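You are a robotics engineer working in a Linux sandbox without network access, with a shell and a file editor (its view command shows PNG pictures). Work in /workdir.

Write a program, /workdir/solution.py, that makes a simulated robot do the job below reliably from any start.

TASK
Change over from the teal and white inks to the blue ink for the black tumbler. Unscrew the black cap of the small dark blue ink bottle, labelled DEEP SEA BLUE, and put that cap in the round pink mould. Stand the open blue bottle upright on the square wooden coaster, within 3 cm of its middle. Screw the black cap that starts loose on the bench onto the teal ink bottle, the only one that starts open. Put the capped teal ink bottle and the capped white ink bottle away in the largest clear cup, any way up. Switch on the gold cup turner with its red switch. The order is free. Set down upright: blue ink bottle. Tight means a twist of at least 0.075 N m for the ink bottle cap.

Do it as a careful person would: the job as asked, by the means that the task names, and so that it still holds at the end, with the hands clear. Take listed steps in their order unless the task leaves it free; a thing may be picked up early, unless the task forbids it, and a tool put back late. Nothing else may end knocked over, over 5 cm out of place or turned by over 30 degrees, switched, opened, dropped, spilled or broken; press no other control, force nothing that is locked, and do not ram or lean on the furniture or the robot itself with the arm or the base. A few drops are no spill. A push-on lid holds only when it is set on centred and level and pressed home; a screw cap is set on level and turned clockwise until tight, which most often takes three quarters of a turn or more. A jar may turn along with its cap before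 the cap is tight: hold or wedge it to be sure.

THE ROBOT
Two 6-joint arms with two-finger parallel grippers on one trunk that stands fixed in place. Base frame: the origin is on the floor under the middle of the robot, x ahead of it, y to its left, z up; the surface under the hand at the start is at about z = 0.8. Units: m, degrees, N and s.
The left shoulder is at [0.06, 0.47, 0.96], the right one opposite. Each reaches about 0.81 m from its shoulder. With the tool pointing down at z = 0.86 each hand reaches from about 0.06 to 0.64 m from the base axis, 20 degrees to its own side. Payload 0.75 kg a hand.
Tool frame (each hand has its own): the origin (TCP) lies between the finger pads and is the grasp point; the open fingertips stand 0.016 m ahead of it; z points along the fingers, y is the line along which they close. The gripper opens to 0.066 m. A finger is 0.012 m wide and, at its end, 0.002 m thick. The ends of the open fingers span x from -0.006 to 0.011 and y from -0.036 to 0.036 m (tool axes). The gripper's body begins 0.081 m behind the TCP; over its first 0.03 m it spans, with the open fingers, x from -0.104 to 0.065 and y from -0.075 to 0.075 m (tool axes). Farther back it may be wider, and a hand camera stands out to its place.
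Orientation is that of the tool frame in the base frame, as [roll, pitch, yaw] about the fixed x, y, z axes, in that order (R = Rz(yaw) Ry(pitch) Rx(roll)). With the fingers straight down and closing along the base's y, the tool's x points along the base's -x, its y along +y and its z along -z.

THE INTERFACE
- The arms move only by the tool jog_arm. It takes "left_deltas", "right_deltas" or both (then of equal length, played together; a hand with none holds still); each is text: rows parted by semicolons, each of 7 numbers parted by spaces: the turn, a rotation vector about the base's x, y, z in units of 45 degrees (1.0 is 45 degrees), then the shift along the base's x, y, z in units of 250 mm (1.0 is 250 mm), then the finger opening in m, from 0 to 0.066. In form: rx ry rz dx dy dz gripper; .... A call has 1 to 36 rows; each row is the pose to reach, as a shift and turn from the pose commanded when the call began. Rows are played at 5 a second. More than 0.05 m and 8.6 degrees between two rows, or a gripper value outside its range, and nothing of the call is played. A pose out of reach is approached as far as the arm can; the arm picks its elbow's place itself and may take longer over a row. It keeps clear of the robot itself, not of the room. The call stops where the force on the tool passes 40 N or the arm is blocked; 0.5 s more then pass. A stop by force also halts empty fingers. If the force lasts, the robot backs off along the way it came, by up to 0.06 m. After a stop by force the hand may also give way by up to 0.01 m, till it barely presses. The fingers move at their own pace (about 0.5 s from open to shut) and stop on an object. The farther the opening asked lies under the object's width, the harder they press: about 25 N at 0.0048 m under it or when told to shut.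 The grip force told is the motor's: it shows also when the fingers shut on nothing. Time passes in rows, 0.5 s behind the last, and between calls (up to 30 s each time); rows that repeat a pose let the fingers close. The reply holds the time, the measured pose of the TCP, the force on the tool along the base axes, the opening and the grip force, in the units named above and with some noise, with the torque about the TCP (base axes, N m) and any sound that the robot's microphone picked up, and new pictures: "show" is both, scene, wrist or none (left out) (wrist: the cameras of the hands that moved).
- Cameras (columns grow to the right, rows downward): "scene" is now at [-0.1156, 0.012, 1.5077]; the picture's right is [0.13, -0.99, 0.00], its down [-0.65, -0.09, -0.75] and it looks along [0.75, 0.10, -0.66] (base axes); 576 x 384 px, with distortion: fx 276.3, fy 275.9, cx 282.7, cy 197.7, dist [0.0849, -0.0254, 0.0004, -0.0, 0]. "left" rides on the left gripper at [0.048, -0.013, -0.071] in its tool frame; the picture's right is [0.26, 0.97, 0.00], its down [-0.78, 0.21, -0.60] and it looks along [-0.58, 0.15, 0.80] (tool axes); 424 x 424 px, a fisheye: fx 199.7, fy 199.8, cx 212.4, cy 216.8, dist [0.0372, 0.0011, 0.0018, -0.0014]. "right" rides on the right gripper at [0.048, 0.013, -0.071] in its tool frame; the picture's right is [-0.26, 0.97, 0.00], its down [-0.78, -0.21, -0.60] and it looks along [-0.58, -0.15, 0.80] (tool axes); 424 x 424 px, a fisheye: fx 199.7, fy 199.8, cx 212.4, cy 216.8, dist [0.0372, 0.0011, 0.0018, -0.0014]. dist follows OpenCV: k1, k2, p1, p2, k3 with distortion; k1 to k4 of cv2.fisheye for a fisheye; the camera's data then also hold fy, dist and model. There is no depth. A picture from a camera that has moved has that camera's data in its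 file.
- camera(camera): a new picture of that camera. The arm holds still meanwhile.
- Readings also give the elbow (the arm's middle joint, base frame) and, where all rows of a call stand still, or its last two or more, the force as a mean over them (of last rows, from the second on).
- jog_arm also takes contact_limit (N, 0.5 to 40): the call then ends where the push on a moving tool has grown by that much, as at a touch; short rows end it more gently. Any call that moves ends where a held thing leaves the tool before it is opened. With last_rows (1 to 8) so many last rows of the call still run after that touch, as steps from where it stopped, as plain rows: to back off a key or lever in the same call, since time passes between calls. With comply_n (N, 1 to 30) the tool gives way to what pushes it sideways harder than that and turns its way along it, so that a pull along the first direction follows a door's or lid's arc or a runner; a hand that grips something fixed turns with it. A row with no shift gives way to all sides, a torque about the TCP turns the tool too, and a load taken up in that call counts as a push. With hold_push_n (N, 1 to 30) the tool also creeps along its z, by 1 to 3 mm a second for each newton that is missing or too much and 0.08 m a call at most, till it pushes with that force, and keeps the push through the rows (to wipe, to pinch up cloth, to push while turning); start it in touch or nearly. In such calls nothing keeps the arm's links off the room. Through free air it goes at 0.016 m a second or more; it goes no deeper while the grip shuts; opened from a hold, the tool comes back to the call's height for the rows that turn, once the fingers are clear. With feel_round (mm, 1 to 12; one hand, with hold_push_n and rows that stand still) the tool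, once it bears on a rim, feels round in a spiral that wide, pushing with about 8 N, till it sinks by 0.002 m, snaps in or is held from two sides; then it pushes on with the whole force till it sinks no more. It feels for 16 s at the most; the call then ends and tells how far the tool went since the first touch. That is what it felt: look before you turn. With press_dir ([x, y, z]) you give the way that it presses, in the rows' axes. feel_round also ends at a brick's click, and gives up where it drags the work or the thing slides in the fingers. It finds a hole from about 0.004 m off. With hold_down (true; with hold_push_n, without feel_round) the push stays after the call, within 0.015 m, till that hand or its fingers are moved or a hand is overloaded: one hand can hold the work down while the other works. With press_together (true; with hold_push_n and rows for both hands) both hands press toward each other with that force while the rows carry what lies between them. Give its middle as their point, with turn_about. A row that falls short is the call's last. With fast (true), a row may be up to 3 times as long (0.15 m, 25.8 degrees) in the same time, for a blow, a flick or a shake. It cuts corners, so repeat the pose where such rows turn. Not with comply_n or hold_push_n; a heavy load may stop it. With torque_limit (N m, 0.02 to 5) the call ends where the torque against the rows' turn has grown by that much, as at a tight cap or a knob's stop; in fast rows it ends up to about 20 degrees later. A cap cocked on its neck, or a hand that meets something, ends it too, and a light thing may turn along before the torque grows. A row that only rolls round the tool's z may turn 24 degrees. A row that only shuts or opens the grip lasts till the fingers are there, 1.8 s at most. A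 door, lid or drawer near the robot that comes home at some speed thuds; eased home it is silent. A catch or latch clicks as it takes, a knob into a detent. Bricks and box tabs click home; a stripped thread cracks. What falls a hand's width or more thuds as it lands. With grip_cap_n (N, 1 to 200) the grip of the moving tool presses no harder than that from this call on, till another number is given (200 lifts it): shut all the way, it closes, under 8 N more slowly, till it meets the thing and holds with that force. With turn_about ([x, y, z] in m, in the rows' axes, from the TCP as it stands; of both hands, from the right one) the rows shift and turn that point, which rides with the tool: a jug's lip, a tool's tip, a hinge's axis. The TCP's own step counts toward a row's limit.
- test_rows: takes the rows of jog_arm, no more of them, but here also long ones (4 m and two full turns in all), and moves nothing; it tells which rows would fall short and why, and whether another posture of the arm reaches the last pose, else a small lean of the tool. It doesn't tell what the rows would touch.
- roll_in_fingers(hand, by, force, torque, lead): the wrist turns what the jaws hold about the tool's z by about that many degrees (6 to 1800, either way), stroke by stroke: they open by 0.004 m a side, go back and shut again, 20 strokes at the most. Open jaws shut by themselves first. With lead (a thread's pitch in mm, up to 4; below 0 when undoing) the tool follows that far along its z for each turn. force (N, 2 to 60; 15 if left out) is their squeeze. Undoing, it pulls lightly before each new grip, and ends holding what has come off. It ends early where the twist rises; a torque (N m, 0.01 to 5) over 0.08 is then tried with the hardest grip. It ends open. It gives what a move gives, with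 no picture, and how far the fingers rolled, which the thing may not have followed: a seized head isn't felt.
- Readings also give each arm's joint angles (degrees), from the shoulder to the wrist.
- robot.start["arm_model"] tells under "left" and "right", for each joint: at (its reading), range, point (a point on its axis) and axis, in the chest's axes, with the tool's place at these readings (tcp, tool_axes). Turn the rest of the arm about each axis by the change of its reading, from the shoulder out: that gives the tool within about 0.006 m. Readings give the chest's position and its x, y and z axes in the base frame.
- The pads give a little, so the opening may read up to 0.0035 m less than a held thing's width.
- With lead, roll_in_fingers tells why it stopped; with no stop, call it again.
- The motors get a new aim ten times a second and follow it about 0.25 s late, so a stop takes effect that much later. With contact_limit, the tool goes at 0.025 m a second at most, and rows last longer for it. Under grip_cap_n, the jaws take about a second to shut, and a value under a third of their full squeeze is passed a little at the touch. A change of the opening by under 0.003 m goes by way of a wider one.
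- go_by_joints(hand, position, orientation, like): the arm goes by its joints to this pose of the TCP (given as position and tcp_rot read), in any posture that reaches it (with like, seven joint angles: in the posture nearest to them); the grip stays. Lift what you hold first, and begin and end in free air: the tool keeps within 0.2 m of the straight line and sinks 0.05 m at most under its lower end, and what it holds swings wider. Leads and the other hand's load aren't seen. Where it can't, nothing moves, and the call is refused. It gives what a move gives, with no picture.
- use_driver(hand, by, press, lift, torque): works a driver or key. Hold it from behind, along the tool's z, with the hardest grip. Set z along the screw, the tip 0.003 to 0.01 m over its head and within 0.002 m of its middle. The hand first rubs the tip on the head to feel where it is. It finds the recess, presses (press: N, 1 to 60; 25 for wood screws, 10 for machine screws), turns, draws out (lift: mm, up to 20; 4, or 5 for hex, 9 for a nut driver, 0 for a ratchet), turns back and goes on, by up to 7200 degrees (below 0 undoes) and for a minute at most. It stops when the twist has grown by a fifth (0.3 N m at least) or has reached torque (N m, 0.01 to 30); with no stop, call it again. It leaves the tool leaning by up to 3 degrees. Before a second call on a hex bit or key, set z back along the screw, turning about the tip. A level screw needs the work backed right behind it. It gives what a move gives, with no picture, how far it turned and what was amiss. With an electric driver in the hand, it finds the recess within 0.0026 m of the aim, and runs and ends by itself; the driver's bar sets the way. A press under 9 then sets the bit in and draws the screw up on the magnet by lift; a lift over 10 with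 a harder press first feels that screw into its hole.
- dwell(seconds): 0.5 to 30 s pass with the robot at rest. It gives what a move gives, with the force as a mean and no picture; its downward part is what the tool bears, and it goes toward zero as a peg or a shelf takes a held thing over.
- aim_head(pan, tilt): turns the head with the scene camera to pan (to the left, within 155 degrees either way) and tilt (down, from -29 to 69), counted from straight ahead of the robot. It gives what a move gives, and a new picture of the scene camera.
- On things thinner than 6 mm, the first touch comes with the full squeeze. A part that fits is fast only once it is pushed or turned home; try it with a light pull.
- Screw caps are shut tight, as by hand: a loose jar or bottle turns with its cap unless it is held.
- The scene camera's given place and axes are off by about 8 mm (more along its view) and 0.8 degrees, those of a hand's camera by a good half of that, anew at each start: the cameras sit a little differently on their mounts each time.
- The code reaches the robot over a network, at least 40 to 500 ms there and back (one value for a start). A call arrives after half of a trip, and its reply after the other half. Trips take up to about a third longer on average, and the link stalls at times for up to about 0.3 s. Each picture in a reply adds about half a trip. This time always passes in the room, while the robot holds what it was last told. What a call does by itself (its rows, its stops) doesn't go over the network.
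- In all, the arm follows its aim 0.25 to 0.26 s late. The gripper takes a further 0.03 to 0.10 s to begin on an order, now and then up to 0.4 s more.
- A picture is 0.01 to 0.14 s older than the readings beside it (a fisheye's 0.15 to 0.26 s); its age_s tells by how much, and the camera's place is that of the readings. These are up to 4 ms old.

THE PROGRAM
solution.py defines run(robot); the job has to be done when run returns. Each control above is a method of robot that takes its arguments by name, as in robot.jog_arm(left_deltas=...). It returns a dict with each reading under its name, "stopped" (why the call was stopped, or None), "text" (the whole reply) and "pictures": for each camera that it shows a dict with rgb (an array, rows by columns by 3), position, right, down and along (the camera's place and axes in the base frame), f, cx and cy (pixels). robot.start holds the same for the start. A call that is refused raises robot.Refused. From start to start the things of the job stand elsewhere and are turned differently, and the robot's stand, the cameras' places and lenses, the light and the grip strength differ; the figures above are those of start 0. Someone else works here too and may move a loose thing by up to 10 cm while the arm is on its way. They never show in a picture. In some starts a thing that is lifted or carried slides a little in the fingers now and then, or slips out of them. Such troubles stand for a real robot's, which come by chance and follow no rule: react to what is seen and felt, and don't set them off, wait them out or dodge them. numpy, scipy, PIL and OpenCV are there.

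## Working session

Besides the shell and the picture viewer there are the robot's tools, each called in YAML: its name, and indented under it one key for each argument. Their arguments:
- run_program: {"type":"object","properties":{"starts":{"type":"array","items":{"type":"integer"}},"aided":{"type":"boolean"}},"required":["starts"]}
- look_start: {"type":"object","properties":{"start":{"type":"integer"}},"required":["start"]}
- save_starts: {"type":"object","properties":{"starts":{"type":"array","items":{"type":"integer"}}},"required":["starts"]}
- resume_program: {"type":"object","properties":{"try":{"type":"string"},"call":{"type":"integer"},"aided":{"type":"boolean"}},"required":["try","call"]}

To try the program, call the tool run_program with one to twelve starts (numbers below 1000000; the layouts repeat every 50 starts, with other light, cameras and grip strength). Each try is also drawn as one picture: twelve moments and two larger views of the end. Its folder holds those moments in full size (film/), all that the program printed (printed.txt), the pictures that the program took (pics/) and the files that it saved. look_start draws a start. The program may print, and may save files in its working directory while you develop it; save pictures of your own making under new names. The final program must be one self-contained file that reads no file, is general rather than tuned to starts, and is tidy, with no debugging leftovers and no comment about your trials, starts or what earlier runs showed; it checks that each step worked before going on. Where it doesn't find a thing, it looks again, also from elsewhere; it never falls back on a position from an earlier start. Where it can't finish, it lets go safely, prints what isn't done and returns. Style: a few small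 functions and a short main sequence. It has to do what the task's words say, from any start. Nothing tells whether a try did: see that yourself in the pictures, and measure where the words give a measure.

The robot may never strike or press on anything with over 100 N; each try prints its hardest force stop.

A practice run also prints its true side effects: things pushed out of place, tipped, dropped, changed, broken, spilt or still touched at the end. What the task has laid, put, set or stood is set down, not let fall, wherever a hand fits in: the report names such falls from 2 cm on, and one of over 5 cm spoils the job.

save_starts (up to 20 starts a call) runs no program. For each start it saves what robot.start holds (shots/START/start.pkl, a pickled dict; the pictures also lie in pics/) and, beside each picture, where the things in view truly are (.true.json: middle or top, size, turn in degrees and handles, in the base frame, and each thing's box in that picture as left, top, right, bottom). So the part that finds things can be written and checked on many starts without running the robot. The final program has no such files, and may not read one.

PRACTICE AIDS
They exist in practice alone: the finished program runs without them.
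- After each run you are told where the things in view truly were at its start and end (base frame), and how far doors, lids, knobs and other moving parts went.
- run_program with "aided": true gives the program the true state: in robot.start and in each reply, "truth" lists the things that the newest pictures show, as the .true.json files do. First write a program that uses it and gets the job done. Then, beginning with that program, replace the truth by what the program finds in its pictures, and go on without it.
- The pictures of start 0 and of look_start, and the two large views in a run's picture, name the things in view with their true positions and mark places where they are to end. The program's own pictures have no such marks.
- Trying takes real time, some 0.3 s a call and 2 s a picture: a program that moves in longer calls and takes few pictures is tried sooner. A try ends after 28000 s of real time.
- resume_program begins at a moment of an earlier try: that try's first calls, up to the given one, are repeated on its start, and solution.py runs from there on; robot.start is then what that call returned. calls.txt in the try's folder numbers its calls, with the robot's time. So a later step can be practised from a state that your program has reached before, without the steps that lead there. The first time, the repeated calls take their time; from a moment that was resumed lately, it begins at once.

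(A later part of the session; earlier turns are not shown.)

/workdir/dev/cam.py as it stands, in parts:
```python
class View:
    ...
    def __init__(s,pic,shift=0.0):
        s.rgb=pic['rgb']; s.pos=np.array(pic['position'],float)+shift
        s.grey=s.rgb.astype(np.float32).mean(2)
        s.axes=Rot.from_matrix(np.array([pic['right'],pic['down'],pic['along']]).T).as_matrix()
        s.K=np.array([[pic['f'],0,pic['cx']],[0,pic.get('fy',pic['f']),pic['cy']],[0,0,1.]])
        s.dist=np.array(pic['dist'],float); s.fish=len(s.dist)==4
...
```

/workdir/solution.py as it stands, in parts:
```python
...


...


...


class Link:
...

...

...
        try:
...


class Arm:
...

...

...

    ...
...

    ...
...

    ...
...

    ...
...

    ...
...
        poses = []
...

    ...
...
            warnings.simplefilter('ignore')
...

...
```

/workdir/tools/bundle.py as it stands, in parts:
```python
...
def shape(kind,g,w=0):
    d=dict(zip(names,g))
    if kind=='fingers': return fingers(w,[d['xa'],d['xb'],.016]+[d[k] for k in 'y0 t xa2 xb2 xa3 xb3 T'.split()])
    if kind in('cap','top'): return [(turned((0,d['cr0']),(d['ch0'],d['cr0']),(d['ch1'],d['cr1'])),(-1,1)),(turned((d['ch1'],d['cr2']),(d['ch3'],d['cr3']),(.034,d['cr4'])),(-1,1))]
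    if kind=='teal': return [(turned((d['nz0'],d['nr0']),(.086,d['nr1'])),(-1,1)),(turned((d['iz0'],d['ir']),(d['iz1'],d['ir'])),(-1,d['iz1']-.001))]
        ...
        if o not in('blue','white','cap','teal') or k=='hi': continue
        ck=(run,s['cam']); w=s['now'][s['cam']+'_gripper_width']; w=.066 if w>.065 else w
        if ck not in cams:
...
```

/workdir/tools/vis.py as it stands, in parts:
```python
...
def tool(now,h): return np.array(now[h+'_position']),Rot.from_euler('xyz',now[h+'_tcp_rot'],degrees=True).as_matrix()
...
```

```bash
cd /workdir
cat > dev/core.py <<'E'
import warnings

import cv2
import numpy as np
from scipy.spatial.transform import Rotation as Rot

BENCH = 0.8
UP = np.array([0.0, 0.0, 1.0])
WIDE = 0.066

JOINTS = [0, 1, 3, 4, 5, 6]
STIFFNESS = np.array([43, 265, 227, 10, 37, 10.4])
SLACK = np.radians([0.13, 0.4, 0.4, 0.08, 0.13, 0.12])
SAG = np.radians([0, -0.1, -0.38, 0, 0, 0])


class Trouble(Exception):
    """A step did not work."""


def norm(v):
    return np.linalg.norm(v, axis=-1)


def turn(vector):
    """Rotation matrix of a rotation vector in degrees."""
    return Rot.from_rotvec(vector, degrees=True).as_matrix()


def angle(a, b):
    """Rotation vector in radians that takes the axes b to the axes a."""
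    return Rot.from_matrix(a @ b.T).as_rotvec()


class Link:
    """The robot's controls, with the newest value of every reading."""

    def __init__(self, robot):
        self.robot, self.now = robot, dict(robot.start)

    def call(self, control, **arguments):
        try:
            reply = getattr(self.robot, control)(**arguments)
        except self.robot.Refused as refusal:
            raise Trouble(f'{control} was refused: {refusal}')
        self.now.update(reply)
        return reply


class Arm:
    """One arm. Its commands lead the wanted pose by the sag and friction of the soft joints."""

    def __init__(self, link, hand):
        self.link, self.hand = link, hand
        model, chest = link.now['arm_model'][hand], link.now['chest position']
        self.zero = np.radians(model['at'])[JOINTS]
        self.points = np.array(model['point'])[JOINTS] + chest
        self.hinges = np.array(model['axis'])[JOINTS]
        self.hinges /= norm(self.hinges)[:, None]
        self.tool = np.array(model['tcp']) + chest, Rot.from_matrix(np.array(model['tool_axes']).T).as_matrix()
        self.shoulder = self.points[1]
        self.slack, self.sag = SLACK.copy(), SAG.copy()
        self.aim, self.opening = (self.p, self.R), WIDE
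        view = View(link.now['pictures'][hand])
        self.mount = (view.position - self.p) @ self.R
        self.lean = np.eye(3)

    def read(self, name):
        return np.array(self.link.now[f'{self.hand}_{name}'])

    @property
    def p(self):
        return self.read('position')

    @property
    def R(self):
        return Rot.from_euler('xyz', self.read('tcp_rot'), degrees=True).as_matrix()

    @property
    def q(self):
        return self.solve(self.p, self.R, np.radians(self.read('joint angles'))[JOINTS])

    @property
    def roll(self):
        """The wrist's turn about the tool's z, clockwise seen from behind."""
        return np.degrees(self.q[5]) * np.sign(self.hinges[5] @ self.tool[1][:, 2])

    def span(self, p):
        return norm((p - self.shoulder)[:2])

    def heading(self, p):
        return np.degrees(np.arctan2(*(p - self.shoulder)[1::-1]))

    def axes(self, p, roll=0.0, tilt=0.0):
        """Tool axes at p: pointing down, tilted away from the shoulder, rolled about itself."""
        return Rot.from_euler('ZYZ', [self.heading(p), 180 - tilt, roll], degrees=True).as_matrix()

    def forward(self, q):
        R, t, hinges, points = np.eye(3), np.zeros(3), [], []
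        for hinge, point, Q in zip(self.hinges, self.points, turn(self.hinges * np.degrees(q - self.zero)[:, None])):
            hinges.append(R @ hinge)
            points.append(R @ point + t)
            t, R = t + R @ (point - Q @ point), R @ Q
        p = R @ self.tool[0] + t
        return p, R @ self.tool[1], np.vstack([np.cross(hinges, p - points).T, np.transpose(hinges)])

    def solve(self, p, R, q):
        for _ in range(30):
            p0, R0, J = self.forward(q)
            error = np.r_[p - p0, angle(R, R0)]
            if np.abs(error).max() < 1e-6:
                break
            step = np.linalg.solve(J.T @ J + 1e-6 * np.eye(6), J.T @ error)
            q = q + step * min(1, 0.3 / np.abs(step).max())
        return q

    def lead(self, q, way, push=0.0):
        """The command that brings joints going this way to q, where the tool pushes down with so many newtons."""
        p, R, J = self.forward(q)
        load = np.radians([0, self.span(p - 0.2 * R[:, 2]), 0, 0, 0, 0])
        return self.forward(q + self.sag - 2.7 * load + way * (self.slack + 1.7 * load) - push * J[2] / STIFFNESS)[:2]

    def play(self, poses, **options):
        p0, R0 = self.aim
        rows = [[*np.degrees(angle(R, R0)) / 45, *(p - p0) / 0.25, self.opening] for p, R in poses]
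        options[self.hand + '_deltas'] = '; '.join(' '.join(f'{v:.6f}' for v in row) for row in rows)
        reply = self.link.call('jog_arm', **options)
        self.aim = self.lead(self.q, 0) if reply['stopped'] else poses[-1]
        return reply

    def step(self, p, R, pace=0.03, push=0.0, learn=True):
        p0, R0, q = self.p, self.R, self.q
        shift, twist = p - p0, np.degrees(angle(R, R0))
        count = int(np.clip(np.ceil(max(norm(shift) / pace, norm(twist) / 6)), 1, 33))
        poses = []
        for t in np.arange(1, count + 1) / count:
            last, q = q, self.solve(p0 + t * shift, turn(t * twist) @ R0, q)
            way = np.clip((q - last) * count / np.radians(0.05), -1, 1)
            poses.append(self.lead(q, way, push * t))
        if self.play(poses + poses[-1:] * 2 + [self.lead(q, way * (1 if push else 0.3), push)])['stopped']:
            raise Trouble(f'the {self.hand} arm was stopped on its way')
        miss = (q - self.q) * (np.abs(way) == 1) * (0.25 if learn else 0)
        self.sag = np.clip(self.sag + miss, SAG - SLACK, SAG + SLACK)
        self.slack = np.clip(self.slack + miss * way, 0.2 * SLACK, 2 * SLACK)

    def move(self, p, R=None, within=0.003, tries=3, pace=0.03):
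        R = self.R if R is None else R
        for _ in range(tries):
            self.step(p, R, pace)
            if norm(self.p - p) < within and norm(angle(self.R, R)) < 0.015:
                break

    def spin(self, degrees, rise=0.0, rate=20, **options):
        p, R = self.aim
        count = int(np.ceil(abs(degrees) / rate)) or 1
        turns = [(p + UP * rise * t, R @ turn(UP * degrees * t)) for t in np.arange(1, count + 1) / count]
        return self.play(turns + turns[-1:], **options)

    def swing(self, p, R, like):
        """Goes by the joints, for a change of posture in free air."""
        with warnings.catch_warnings():
            warnings.simplefilter('ignore')
            orientation = Rot.from_matrix(R).as_euler('xyz', degrees=True).tolist()
        self.link.call('go_by_joints', hand=self.hand, position=p.tolist(), orientation=orientation, like=like)
        self.aim = p, R

    def grip(self, opening, force=25):
        self.opening = opening
        self.play([self.aim] * 4, grip_cap_n=force)
        return float(self.read('gripper_width'))

    def look(self):
        return View(self.link.call('camera', camera=self.hand)['pictures'][self.hand], self.p + self.R @ self.mount)

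E
cat > dev/see.py <<'E'

class View:
    """A picture with its camera."""

    def __init__(self, picture, position=None):
        self.rgb = picture['rgb'].astype(np.float32)
        self.grey = self.rgb.mean(2)
        self.position = np.array(picture['position']) if position is None else position
        self.axes = Rot.from_matrix(np.transpose([picture['right'], picture['down'], picture['along']])).as_matrix()
        self.focus = np.array([picture['f'], picture.get('fy', picture['f'])])
        self.middle = np.array([picture['cx'], picture['cy']])
        self.dist = np.array(picture['dist'], float)

    def project(self, points):
        local = (points - self.position) @ self.axes
        radius = norm(local[..., :2]) + 1e-12
        if len(self.dist) == 4:
            t, terms = np.arctan2(radius, local[..., 2]), self.dist[::-1]
        else:
            t, terms = np.minimum(radius / np.maximum(local[..., 2], 1e-6), 1.6), self.dist[[4, 1, 0]]
        return local[..., :2] * (t * np.polyval([*terms, 1], t * t) / radius)[..., None] * self.focus + self.middle

    def slide(self, p, pixels, axes=np.eye(3)):
        """Where p gets to along the first two of these axes when its image moves by so many pixels."""
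        goal = self.project(p) + pixels
        for _ in range(3):
            uv = self.project(p + 1e-4 * np.eye(3, 3, -1) @ axes.T)
            p = p + axes[:, :2] @ np.linalg.lstsq((uv[1:] - uv[0]).T / 1e-4, goal - uv[0], rcond=None)[0]
        return p


def sample(image, uv):
    uv = uv.astype(np.float32)
    return cv2.remap(image, uv[..., 0], uv[..., 1], cv2.INTER_CUBIC)


def lathe(*rings, shown=(-1, 1)):
    """A convex part from rings (height, radius), and the heights between which its outline shows."""
    a = np.linspace(0, 2 * np.pi, 32, endpoint=False)
    return np.vstack([np.c_[r * np.cos(a), r * np.sin(a), np.full(32, z)] for z, r in rings]), shown


def cap_shape(z):
    return [lathe((z, 0.0105), (z + 0.013, 0.0105), (z + 0.016, 0.007)),
            lathe((z + 0.016, 0.0056), (z + 0.033, 0.0051), (z + 0.034, 0.0047))]


def finger_shape(opening):
    corners = np.array([[8.3, 0, 16], [-1.3, 0, 16], [8.3, 1.2, 16], [-1.3, 1.2, 16],
                        [12, 0, -20], [-8.7, 0, -20], [16.7, 12.9, -20], [-5, 12.9, -20]]) / 1000
    return [((corners + [0, opening / 2, 0]) * [1, side, 1], (-0.008, 1)) for side in (1, -1)]


CAP = cap_shape(0)
CAPPED = cap_shape(0.056)
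OPEN = [lathe((0.0695, 0.0028), (0.086, 0.0015)), lathe((0.005, 0.0129), (0.026, 0.0129), shown=(-1, 0.025))]


def outline(view, shape, p, R, spacing=1.5):
    """Points along a shape's silhouette, in its own frame, with their outward normals in the picture."""
    flat = [view.project(p + corners @ R.T).astype(np.float32) for corners, _ in shape]
    hulls = [cv2.convexHull(uv, returnPoints=False)[:, 0] for uv in flat]
    points, normals = [], []
    for i, (corners, (low, high)) in enumerate(shape):
        ring = np.r_[hulls[i], hulls[i][0]]
        sides = np.diff(flat[i][ring], axis=0)
        lengths = norm(sides) + 1e-9
        at = np.interp(np.arange(0, lengths.sum(), spacing), np.r_[0, lengths.cumsum()], np.arange(len(ring)))
        k = np.minimum(at.astype(int), len(ring) - 2)
        P = corners[ring[k]] + (at - k)[:, None] * (corners[ring[k + 1]] - corners[ring[k]])
        keep = (P[:, 2] >= low) & (P[:, 2] <= high)
        for j in set(range(len(shape))) - {i}:
            other = flat[j][hulls[j]]
            keep &= [cv2.pointPolygonTest(other, uv, True) < -0.5 for uv in view.project(p + P @ R.T).tolist()]
        points.append(P[keep])
        normals.append((sides[k, ::-1] * [1, -1] / lengths[k, None])[keep])
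    return np.vstack(points), np.vstack(normals)


def edges(view, uv, normals, reach):
    """How far along each normal the picture goes from dark to bright (px), and how clearly (0 to 1)."""
    t = np.arange(-reach - 1.5, reach + 1.6, 0.5)
    grey = sample(view.grey, uv[:, None] + normals[:, None] * t[:, None])
    rise, t = (grey[:, 4:] - grey[:, :-4]) / (grey.max(1, keepdims=True) + 30), t[2:-2]
    k = 1 + np.argmax((rise * np.exp(-0.5 * (t / reach) ** 2))[:, 1:-1], axis=1)
    a, b, c = (rise[np.arange(len(k)), k + i] for i in (-1, 0, 1))
    return t[k] - 0.2 + 0.25 * np.clip((c - a) / np.maximum(2 * b - a - c, 1e-6), -2, 2), np.clip(b / 0.25, 0, 1)


def fit(views, shape, p, R=np.eye(3), shift=0.02, tilt=(4, 4, 0.01), reaches=(5, 4, 3, 2, 2)):
    """Moves a dark shape onto its silhouette. Gives its place, its axes and the share of its outline that shows.

    shift (m) and tilt (degrees) tell how unsure the given pose is, along and about its own axes."""
    firm = 0.7 / np.r_[np.broadcast_to(shift, 3), np.broadcast_to(tilt, 3)]
    x = np.zeros(6)

    def pose(y):
        return p + R @ y[:3], R @ turn(y[3:])

    for reach in reaches:
        found = []
        for view in views:
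            P, normals = outline(view, shape, *pose(x))
            if len(P) < 8:
                return p, R, 0.0
            uv = np.array([view.project(q + P @ Q.T) for q, Q in map(pose, x + 1e-5 * np.eye(7, 6, -1))])
            found.append(np.c_[((uv[1:] - uv[0]) * normals).sum(2).T / 1e-5, np.transpose(edges(view, uv[0], normals, reach))])
        found = np.vstack(found)
        J, gap, clear, step = found[:, :6], found[:, 6], found[:, 7], np.zeros(6)
        for scale in np.array([1, 0.6, 0.4, 0.25]) * reach:
            weighted = J.T * (clear / (1 + ((gap - J @ step) / scale) ** 2)) ** 2
            step = np.linalg.solve(weighted @ J + np.diag(firm ** 2), weighted @ gap - firm ** 2 * x)
        x = x + step
    return *pose(x), float(np.mean(clear * (np.abs(gap - J @ step) < 1)))


def match(view, shape, p, R=np.eye(3), span=16):
    """Slides a shape's outline over the picture. Gives the best shift in pixels and how well it matches there."""
    P, normals = outline(view, shape, p, R, spacing=2)
    if len(P) < 8:
        return np.zeros(2), 0.0
    shifts = np.mgrid[-span:span + 1, -span:span + 1].reshape(2, -1).T
    uv = view.project(p + P @ R.T) + shifts[:, None]
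    inside, outside = sample(view.grey, uv - 1.5 * normals), sample(view.grey, uv + 1.5 * normals)
    scores = np.clip((outside - inside) / (outside + 30) / 0.3, -0.5, 1).mean(1)
    return shifts[scores.argmax()], scores.max()

E
cat > dev/dbg.py <<'E'

import pickle, time
np.set_printoptions(precision=4,suppress=True,linewidth=200)
class Log:
    def __init__(s,robot):
        s.robot=robot; s.start=robot.start; s.Refused=robot.Refused; s.log=[('start',{},robot.start)]; s.out=open('debug.txt','w'); s.clock=0
        global LOG; LOG=s
    def __getattr__(s,name):
        def f(**k):
            r=getattr(s.robot,name)(**k); s.log.append((name,k,r)); s.clock=r.get('clock',s.clock)
            if r.get('stopped'): say('STOP',name,r['stopped'])
            for key in r:
                if 'sound' in key or 'heard' in key: say('SOUND',key,r[key])
            return r
        return f
    def dump(s): pickle.dump(s.log,open('log.pkl','wb')); s.out.close()
def say(*a): print('[%d %.0fs]'%(len(LOG.log)-1,LOG.clock),*a,file=LOG.out,flush=True)
def tag(t,**k): LOG.log[-1][1].update(tag=t,**k)
def mm(v): return np.round(np.asarray(v)*1000,1)
def T(n,near=None):
    for nm,k,r in LOG.log[::-1]:
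        c=[t for t in r.get('truth',[]) if t['name']==n and (near is None or near(np.array(t['centre'])))]
        if c: return c[0]
def foot(n): 
    t=T('ink bottle cap',lambda c:c[2]<0.83) if n=='cap' else T(n)
    return np.array([*t['centre'][:2],BENCH])
def show(arm,name,label):
    arm.look(); b=T(name); c=T('ink bottle cap',lambda c:norm(c-arm.p)<0.04)
    say(label,'tcp',arm.p,'roll %.0f'%arm.roll,'w',arm.read('gripper_width'),'bottle',b['centre'],b['tilt'],b['yaw'],'cap-b',c and (mm(np.array(c['centre'])-b['centre']),c['tilt'],c['yaw'],(c['yaw']-b['yaw'])%360),'Fz',arm.read('ft_force')[2],'Mz',arm.read('moment')[2])
E
cat > dev/e11.py <<'E'

def park(arm):
    arm.swing(arm.shoulder+[0.24,0,0.16],arm.axes(arm.shoulder+[1,0,0]),[0,-20,0,90,0,109,0])
def calibrate(arm):
    view=arm.look(); shape=finger_shape(WIDE)
    px,sc=match(view,shape,arm.p,arm.R,20)
    p,_,score=fit([view],shape,view.slide(arm.p,px,arm.R),arm.R,0.01,0.01,(10,8,6,4,3,2,2))
    arm.mount=arm.mount+(arm.p-p)@arm.R; say('calib',arm.hand,mm((arm.p-p)@arm.R),px,round(sc,2),round(score,2))
def go(arm,p,z,roll,**k):
    p=np.array([p[0],p[1],z]); arm.move(p,arm.lean@arm.axes(p,arm.roll),**k)
    if abs(roll-arm.roll)>3: arm.spin(roll-arm.roll)
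def locate(arm,shape,p,roll,z=0.93):
    go(arm,p,z,roll-90*np.sign(roll+.1)); a=arm.look()
    arm.spin(roll-arm.roll); b=arm.look()
    top=shape[0][0][:,2].mean()*UP
    px,sc=match(a,shape,p,span=25); p=a.slide(p+top,px)-top
    p,R,s1=fit([a],shape,p,shift=(.02,.02,.002),tilt=(2,2,.01))
    p,R,s2=fit([a,b],shape,p,R,reaches=(10,8,6,4,3,2,2))
    say('locate',p,Rot.from_matrix(R).as_rotvec(degrees=True).round(1),'scores',round(sc,2),round(s1,2),round(s2,2)); arm.lean=R
    return p,R
def descend(arm,shape,p,R,heights,roll):
    for h in heights:
        goal=p+R[:,2]*h; arm.move(goal,R@arm.axes(goal,roll),tries=1,pace=0.01)
        q,_,s=fit([arm.look()],shape,p,R,shift=(.005,.005,.0003),tilt=0.01,reaches=(8,6,4,3,2,2))
        say('  down',h,'miss',mm(arm.p-goal),'drift',mm(q-p),'in tool',mm((q+R[:,2]*h-arm.p)@arm.R),round(s,2)); p=q
    return p
def run(robot):
    robot=Log(robot); link=Link(robot); L,Rt=Arm(link,'left'),Arm(link,'right')
    try:
        park(L); park(Rt); link.call('aim_head',pan=0,tilt=52); calibrate(L); calibrate(Rt)
        teal='teal ink bottle'
        go(L,foot(teal),0.98,0)
        t0,Rb=locate(L,OPEN,foot(teal),-160,0.935); t0,_,_=fit([L.look()],OPEN,t0,Rb,shift=(.005,.005,.0003),tilt=0.01)
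        t1=descend(L,OPEN,t0,Rb,(0.11,0.092),-160); drift=t1-t0; say('drift',mm(drift))
        go(L,t1,0.94,0)
        c,Rc=locate(L,CAP,foot('cap'),0); L.grip(0.036)
        c=descend(L,CAP,c,Rc,(0.06,0.035,0.024,0.0195),0); held=(c-L.p)@L.R
        say('width',L.grip(0),'held',mm(held)); L.look(); tag('held',held=held)
        go(L,c,0.94,0); L.look(); tag('held_up')
        L.lean=Rb; go(L,t0,0.96,-160); go(L,t0,0.935,-160,tries=1)
        t,_,s=fit([L.look()],OPEN,t0,Rb,shift=(.005,.005,.0003),tilt=0.01); tag('hover'); say('again',mm(t-t0),s)
        t=t+drift; R=Rb@L.axes(t,-160); held[1]=0
        for h in (0.092,0.080,0.073,0.066):
            goal=t+Rb[:,2]*h-R@held; L.step(goal,R,0.004,learn=h>0.07); show(L,teal,f'rim {h} miss {mm(L.p-goal)}')
        for i in range(2):
            goal=t+Rb[:,2]*0.059-R@held; goal[2]=max(goal[2],L.p[2]-0.004); L.step(goal,R,0.004,push=4,learn=False); show(L,teal,f'push miss {mm(L.p-goal)}')
        for i in range(5):
            L.spin(64,-0.0006); show(L,teal,'spin')
        L.move(L.p+UP*0.02,tries=1); show(L,teal,'lifted')
        L.spin(-160); M=np.array([0.32,0.10,1.045]); go(L,M,M[2],0); show(L,teal,'M')
        H=Rt.axes(M,0,90); hp=M-UP*0.047
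        Rt.swing(hp-H[:,2]*0.08,H,[abs(Rt.heading(M)),0,0,130,0,-40,0]); Rt.move(hp-H[:,2]*0.08,H)
        for back in (0.08,0.04):
            Rt.move(hp-H[:,2]*back,H); Rt.look(); tag(f'holder_{back}')
            for roll in (-45,0,45,90,135):
                L.spin(roll-L.roll); L.look(); tag(f'see_{back}_{roll}')
    finally: robot.dump()
E
cat dev/core.py dev/see.py dev/dbg.py dev/e11.py > solution.py; python -c "import solution"
```

```text
(no output)
```

run_program:
  starts: [0,26,50,76]
  aided: true

```text
start 0: the program crashed; ended at 80 s after 63 calls; force stops 0; side effects: ink teal/cap is still touched; picture: runs/014_start0/film.png
truly, at the start (base frame, m): blue ink bottle middle [0.35, -0.1, 0.843], turned -90.0 degrees; coaster mould middle [0.326, -0.243, 0.807], turned -90.0 degrees; wooden coaster middle [0.474, -0.162, 0.806], turned -152.0 degrees; teal ink bottle middle [0.326, -0.028, 0.843], turned -60.0 degrees; large mixing cup middle [0.461, 0.237, 0.845], turned 61.0 degrees; white ink bottle middle [0.35, 0.25, 0.843], turned -90.0 degrees; turner switch middle [0.7, 0.254, 0.941], turned to -12.0 degrees (shut -12.0, open 12.0); ink bottle cap middle [0.35, 0.25, 0.873], turned -90.0 degrees; ink bottle cap middle [0.37, 0.13, 0.817], turned -90.0 degrees; ink bottle cap middle [0.35, -0.1, 0.873], turned -90.0 degrees
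truly, at the end (base frame, m): blue ink bottle middle [0.35, -0.1, 0.843], turned -90.0 degrees; coaster mould middle [0.326, -0.243, 0.807], turned -90.0 degrees; wooden coaster middle [0.474, -0.162, 0.806], turned -152.0 degrees; teal ink bottle middle [0.326, -0.027, 0.843], turned -74.0 degrees; large mixing cup middle [0.461, 0.237, 0.845], turned 61.0 degrees; white ink bottle middle [0.35, 0.25, 0.843], turned -90.0 degrees; turner switch middle [0.7, 0.254, 0.941], turned to -12.0 degrees (shut -12.0, open 12.0); ink bottle cap middle [0.326, -0.027, 0.873], turned 101.0 degrees; ink bottle cap middle [0.35, -0.1, 0.873], turned -90.0 degrees; ink bottle cap middle [0.35, 0.25, 0.873], turned -90.0 degrees; turner arm middle [0.7, 0.045, 0.896], turned 90.0 degrees; black tumbler middle [0.7, -0.065, 0.895], turned 90.0 degrees; parchment sheet middle [0.715, -0.111, 0.801], its own corners [[0.552, 0.072, 0.8], [0.574, -0.312, 0.805], [0.879, -0.294, 0.805], [0.856, 0.09, 0.8]], 100% lying open; cup turner middle [0.699, 0.133, 0.869], turned -90.0 degrees; ink bottle cap middle [0.646, -0.479, 0.873], turned -91.0 degrees; ink bottle cap middle [0.646, -0.429, 0.873], turned -69.0 degrees
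truly, parts that move: turner switch turns from -12 (shut) to 12 (open) degrees: -12 at the start, -12 to -12 on the way, -12 at the end; drive socket turns from 0 (shut) to 360 (open) degrees: 0 at the start, 0 to 0 on the way, 0 at the end
Traceback (most recent call last):
  File "solution.py", line 43, in call
    reply = getattr(self.robot, control)(**arguments)
  File "solution.py", line 311, in f
    r=getattr(s.robot,name)(**k); s.log.append((name,k,r)); s.clock=r.get('clock',s.clock)
Refused: row 1 steps farther than a row can; nothing moved

During handling of the above exception, another exception occurred:

Traceback (most recent call last):
  File "solution.py", line 379, in run
    L.move(L.p+UP*0.02,tries=1); show(L,teal,'lifted')
    ~~~~~~^^^^^^^^^^^^^^^^^^^^^
  File "solution.py", line 149, in move
    self.step(p, R, pace)
    ~~~~~~~~~^^^^^^^^^^^^
  File "solution.py", line 140, in step
    if self.play(poses + poses[-1:] * 2 + [self.lead(q, way * (1 if push else 0.3), push)])['stopped']:
       ~~~~~~~~~^^^^^^^^^^^^^^^^^^^^^^^^^^^^^^^^^^^^^^^^^^^^^^^^^^^^^^^^^^^^^^^^^^^^^^^^^^^
  File "solution.py", line 127, in play
    reply = self.link.call('jog_arm', **options)
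  File "solution.py", line 45, in call
    raise Trouble(f'{control} was refused: {refusal}')
<run_path>.Trouble: jog_arm was refused: row 1 steps farther than a row can; nothing moved

start 26: the program ran to its end; ended at 99 s after 95 calls; force stops 0; side effects: ink teal/cap is still touched; picture: runs/014_start26/film.png
truly, at the start (base frame, m): blue ink bottle middle [0.3, -0.1, 0.843], turned -90.0 degrees; coaster mould middle [0.255, -0.318, 0.807], turned 136.0 degrees; wooden coaster middle [0.438, -0.172, 0.806], turned -89.0 degrees; teal ink bottle middle [0.266, 0.098, 0.843], turned 150.0 degrees; large mixing cup middle [0.394, 0.165, 0.845], turned -173.0 degrees; white ink bottle middle [0.3, 0.25, 0.843], turned -90.0 degrees; turner switch middle [0.65, 0.254, 0.941], turned to -12.0 degrees (shut -12.0, open 12.0); ink bottle cap middle [0.3, 0.25, 0.873], turned -90.0 degrees; ink bottle cap middle [0.32, 0.13, 0.817], turned -90.0 degrees; mixing cup middle [0.515, 0.37, 0.833], turned -94.0 degrees; ink bottle cap middle [0.596, -0.479, 0.873], turned -91.0 degrees; ink bottle cap middle [0.596, -0.429, 0.873], turned -69.0 degrees; ink bottle cap middle [0.597, -0.373, 0.873], turned -89.0 degrees; mixing cup middle [0.525, 0.455, 0.833], turned -108.0 degrees; drive socket middle [0.65, 0.203, 0.896], turned to 0.0 degrees (shut 0.0, open 360.0); yellow ink bottle middle [0.596, -0.479, 0.843], turned -91.0 degrees
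truly, at the end (base frame, m): blue ink bottle middle [0.3, -0.1, 0.843], turned -90.0 degrees; coaster mould middle [0.255, -0.318, 0.807], turned 136.0 degrees; wooden coaster middle [0.438, -0.172, 0.806], turned -89.0 degrees; teal ink bottle middle [0.321, 0.107, 1.013], turned 131.0 degrees; large mixing cup middle [0.404, 0.17, 0.845], turned -172.0 degrees; white ink bottle middle [0.3, 0.25, 0.843], turned -90.0 degrees; turner switch middle [0.65, 0.254, 0.941], turned to -12.0 degrees (shut -12.0, open 12.0); ink bottle cap middle [0.322, 0.108, 1.044], turned 133.0 degrees; ink bottle cap middle [0.3, -0.1, 0.873], turned -90.0 degrees; ink bottle cap middle [0.3, 0.25, 0.873], turned -90.0 degrees; turner arm middle [0.65, 0.045, 0.896], turned 90.0 degrees; drive socket middle [0.65, 0.203, 0.896], turned to 0.0 degrees (shut 0.0, open 360.0); mixing cup middle [0.515, 0.37, 0.833], turned -94.0 degrees; black tumbler middle [0.65, -0.065, 0.895], turned 90.0 degrees; cup turner middle [0.649, 0.133, 0.869], turned -90.0 degrees; parchment sheet middle [0.665, -0.111, 0.801], its own corners [[0.502, 0.072, 0.8], [0.524, -0.312, 0.805], [0.829, -0.294, 0.805], [0.806, 0.09, 0.8]], 100% lying open
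truly, parts that move: turner switch turns from -12 (shut) to 12 (open) degrees: -12 at the start, -12 to -12 on the way, -12 at the end; drive socket turns from 0 (shut) to 360 (open) degrees: 0 at the start, 0 to 0 on the way, 0 at the end

start 50: the program ran to its end; ended at 116 s after 95 calls; force stops 0; side effects: ink teal/cap is still touched; picture: runs/014_start50/film.png
truly, at the start (base frame, m): blue ink bottle middle [0.35, -0.1, 0.843], turned -90.0 degrees; coaster mould middle [0.326, -0.243, 0.807], turned -90.0 degrees; wooden coaster middle [0.474, -0.162, 0.806], turned -152.0 degrees; teal ink bottle middle [0.326, -0.028, 0.843], turned -60.0 degrees; large mixing cup middle [0.461, 0.237, 0.845], turned 61.0 degrees; white ink bottle middle [0.35, 0.25, 0.843], turned -90.0 degrees; turner switch middle [0.7, 0.254, 0.941], turned to -12.0 degrees (shut -12.0, open 12.0); ink bottle cap middle [0.35, 0.25, 0.873], turned -90.0 degrees; ink bottle cap middle [0.37, 0.13, 0.817], turned -90.0 degrees; ink bottle cap middle [0.35, -0.1, 0.873], turned -90.0 degrees
truly, at the end (base frame, m): blue ink bottle middle [0.35, -0.1, 0.843], turned -90.0 degrees; coaster mould middle [0.326, -0.243, 0.807], turned -90.0 degrees; wooden coaster middle [0.474, -0.162, 0.806], turned -152.0 degrees; teal ink bottle middle [0.319, 0.098, 1.012], turned 39.0 degrees; large mixing cup middle [0.461, 0.237, 0.845], turned 61.0 degrees; white ink bottle middle [0.35, 0.25, 0.843], turned -90.0 degrees; turner switch middle [0.7, 0.254, 0.941], turned to -12.0 degrees (shut -12.0, open 12.0); ink bottle cap middle [0.319, 0.098, 1.045], turned 128.0 degrees; ink bottle cap middle [0.35, -0.1, 0.873], turned -90.0 degrees; ink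 bottle cap middle [0.35, 0.25, 0.873], turned -90.0 degrees; drive socket middle [0.7, 0.203, 0.896], turned to 0.0 degrees (shut 0.0, open 360.0); mixing cup middle [0.565, 0.37, 0.833], turned -94.0 degrees; turner arm middle [0.7, 0.045, 0.896], turned 90.0 degrees; cup turner middle [0.699, 0.133, 0.869], turned -90.0 degrees; black tumbler middle [0.7, -0.065, 0.895], turned 90.0 degrees
truly, parts that move: turner switch turns from -12 (shut) to 12 (open) degrees: -12 at the start, -12 to -12 on the way, -12 at the end; drive socket turns from 0 (shut) to 360 (open) degrees: 0 at the start, 0 to 0 on the way, 0 at the end

start 76: the program ran to its end; ended at 130 s after 97 calls; force stops 0; side effects: ink teal/cap is still touched; picture: runs/014_start76/film.png
truly, at the start (base frame, m): blue ink bottle middle [0.3, -0.1, 0.843], turned -90.0 degrees; coaster mould middle [0.255, -0.318, 0.807], turned 136.0 degrees; wooden coaster middle [0.438, -0.172, 0.806], turned -89.0 degrees; teal ink bottle middle [0.266, 0.098, 0.843], turned 150.0 degrees; large mixing cup middle [0.394, 0.165, 0.845], turned -173.0 degrees; white ink bottle middle [0.3, 0.25, 0.843], turned -90.0 degrees; turner switch middle [0.65, 0.254, 0.941], turned to -12.0 degrees (shut -12.0, open 12.0); ink bottle cap middle [0.3, 0.25, 0.873], turned -90.0 degrees; ink bottle cap middle [0.32, 0.13, 0.817], turned -90.0 degrees; ink bottle cap middle [0.596, -0.479, 0.873], turned -91.0 degrees; ink bottle cap middle [0.596, -0.429, 0.873], turned -69.0 degrees; ink bottle cap middle [0.597, -0.373, 0.873], turned -89.0 degrees; ink bottle cap middle [0.3, -0.1, 0.873], turned -90.0 degrees; mixing cup middle [0.515, 0.37, 0.833], turned -94.0 degrees; yellow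 ink bottle middle [0.596, -0.479, 0.843], turned -91.0 degrees; orange ink bottle middle [0.596, -0.429, 0.843], turned -69.0 degrees
truly, at the end (base frame, m): blue ink bottle middle [0.3, -0.1, 0.843], turned -90.0 degrees; coaster mould middle [0.255, -0.318, 0.807], turned 136.0 degrees; wooden coaster middle [0.438, -0.172, 0.806], turned -89.0 degrees; teal ink bottle middle [0.321, 0.108, 1.011], turned 65.0 degrees; large mixing cup middle [0.401, 0.171, 0.845], turned -175.0 degrees; white ink bottle middle [0.3, 0.25, 0.843], turned -90.0 degrees; turner switch middle [0.65, 0.254, 0.941], turned to -12.0 degrees (shut -12.0, open 12.0); ink bottle cap middle [0.32, 0.108, 1.042], turned 133.0 degrees; ink bottle cap middle [0.3, 0.25, 0.873], turned -90.0 degrees; drive socket middle [0.65, 0.203, 0.896], turned to 0.0 degrees (shut 0.0, open 360.0); turner arm middle [0.65, 0.045, 0.896], turned 90.0 degrees; mixing cup middle [0.515, 0.37, 0.833], turned -94.0 degrees; black tumbler middle [0.65, -0.065, 0.895], turned 90.0 degrees; cup turner middle [0.649, 0.133, 0.869], turned -90.0 degrees; parchment sheet middle [0.665, -0.111, 0.801], its own corners [[0.502, 0.072, 0.8], [0.524, -0.312, 0.805], [0.829, -0.294, 0.805], [0.806, 0.09, 0.8]], 100% lying open
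truly, parts that move: turner switch turns from -12 (shut) to 12 (open) degrees: -12 at the start, -12 to -12 on the way, -12 at the end; drive socket turns from 0 (shut) to 360 (open) degrees: 0 at the start, 0 to 0 on the way, 0 at the end
```

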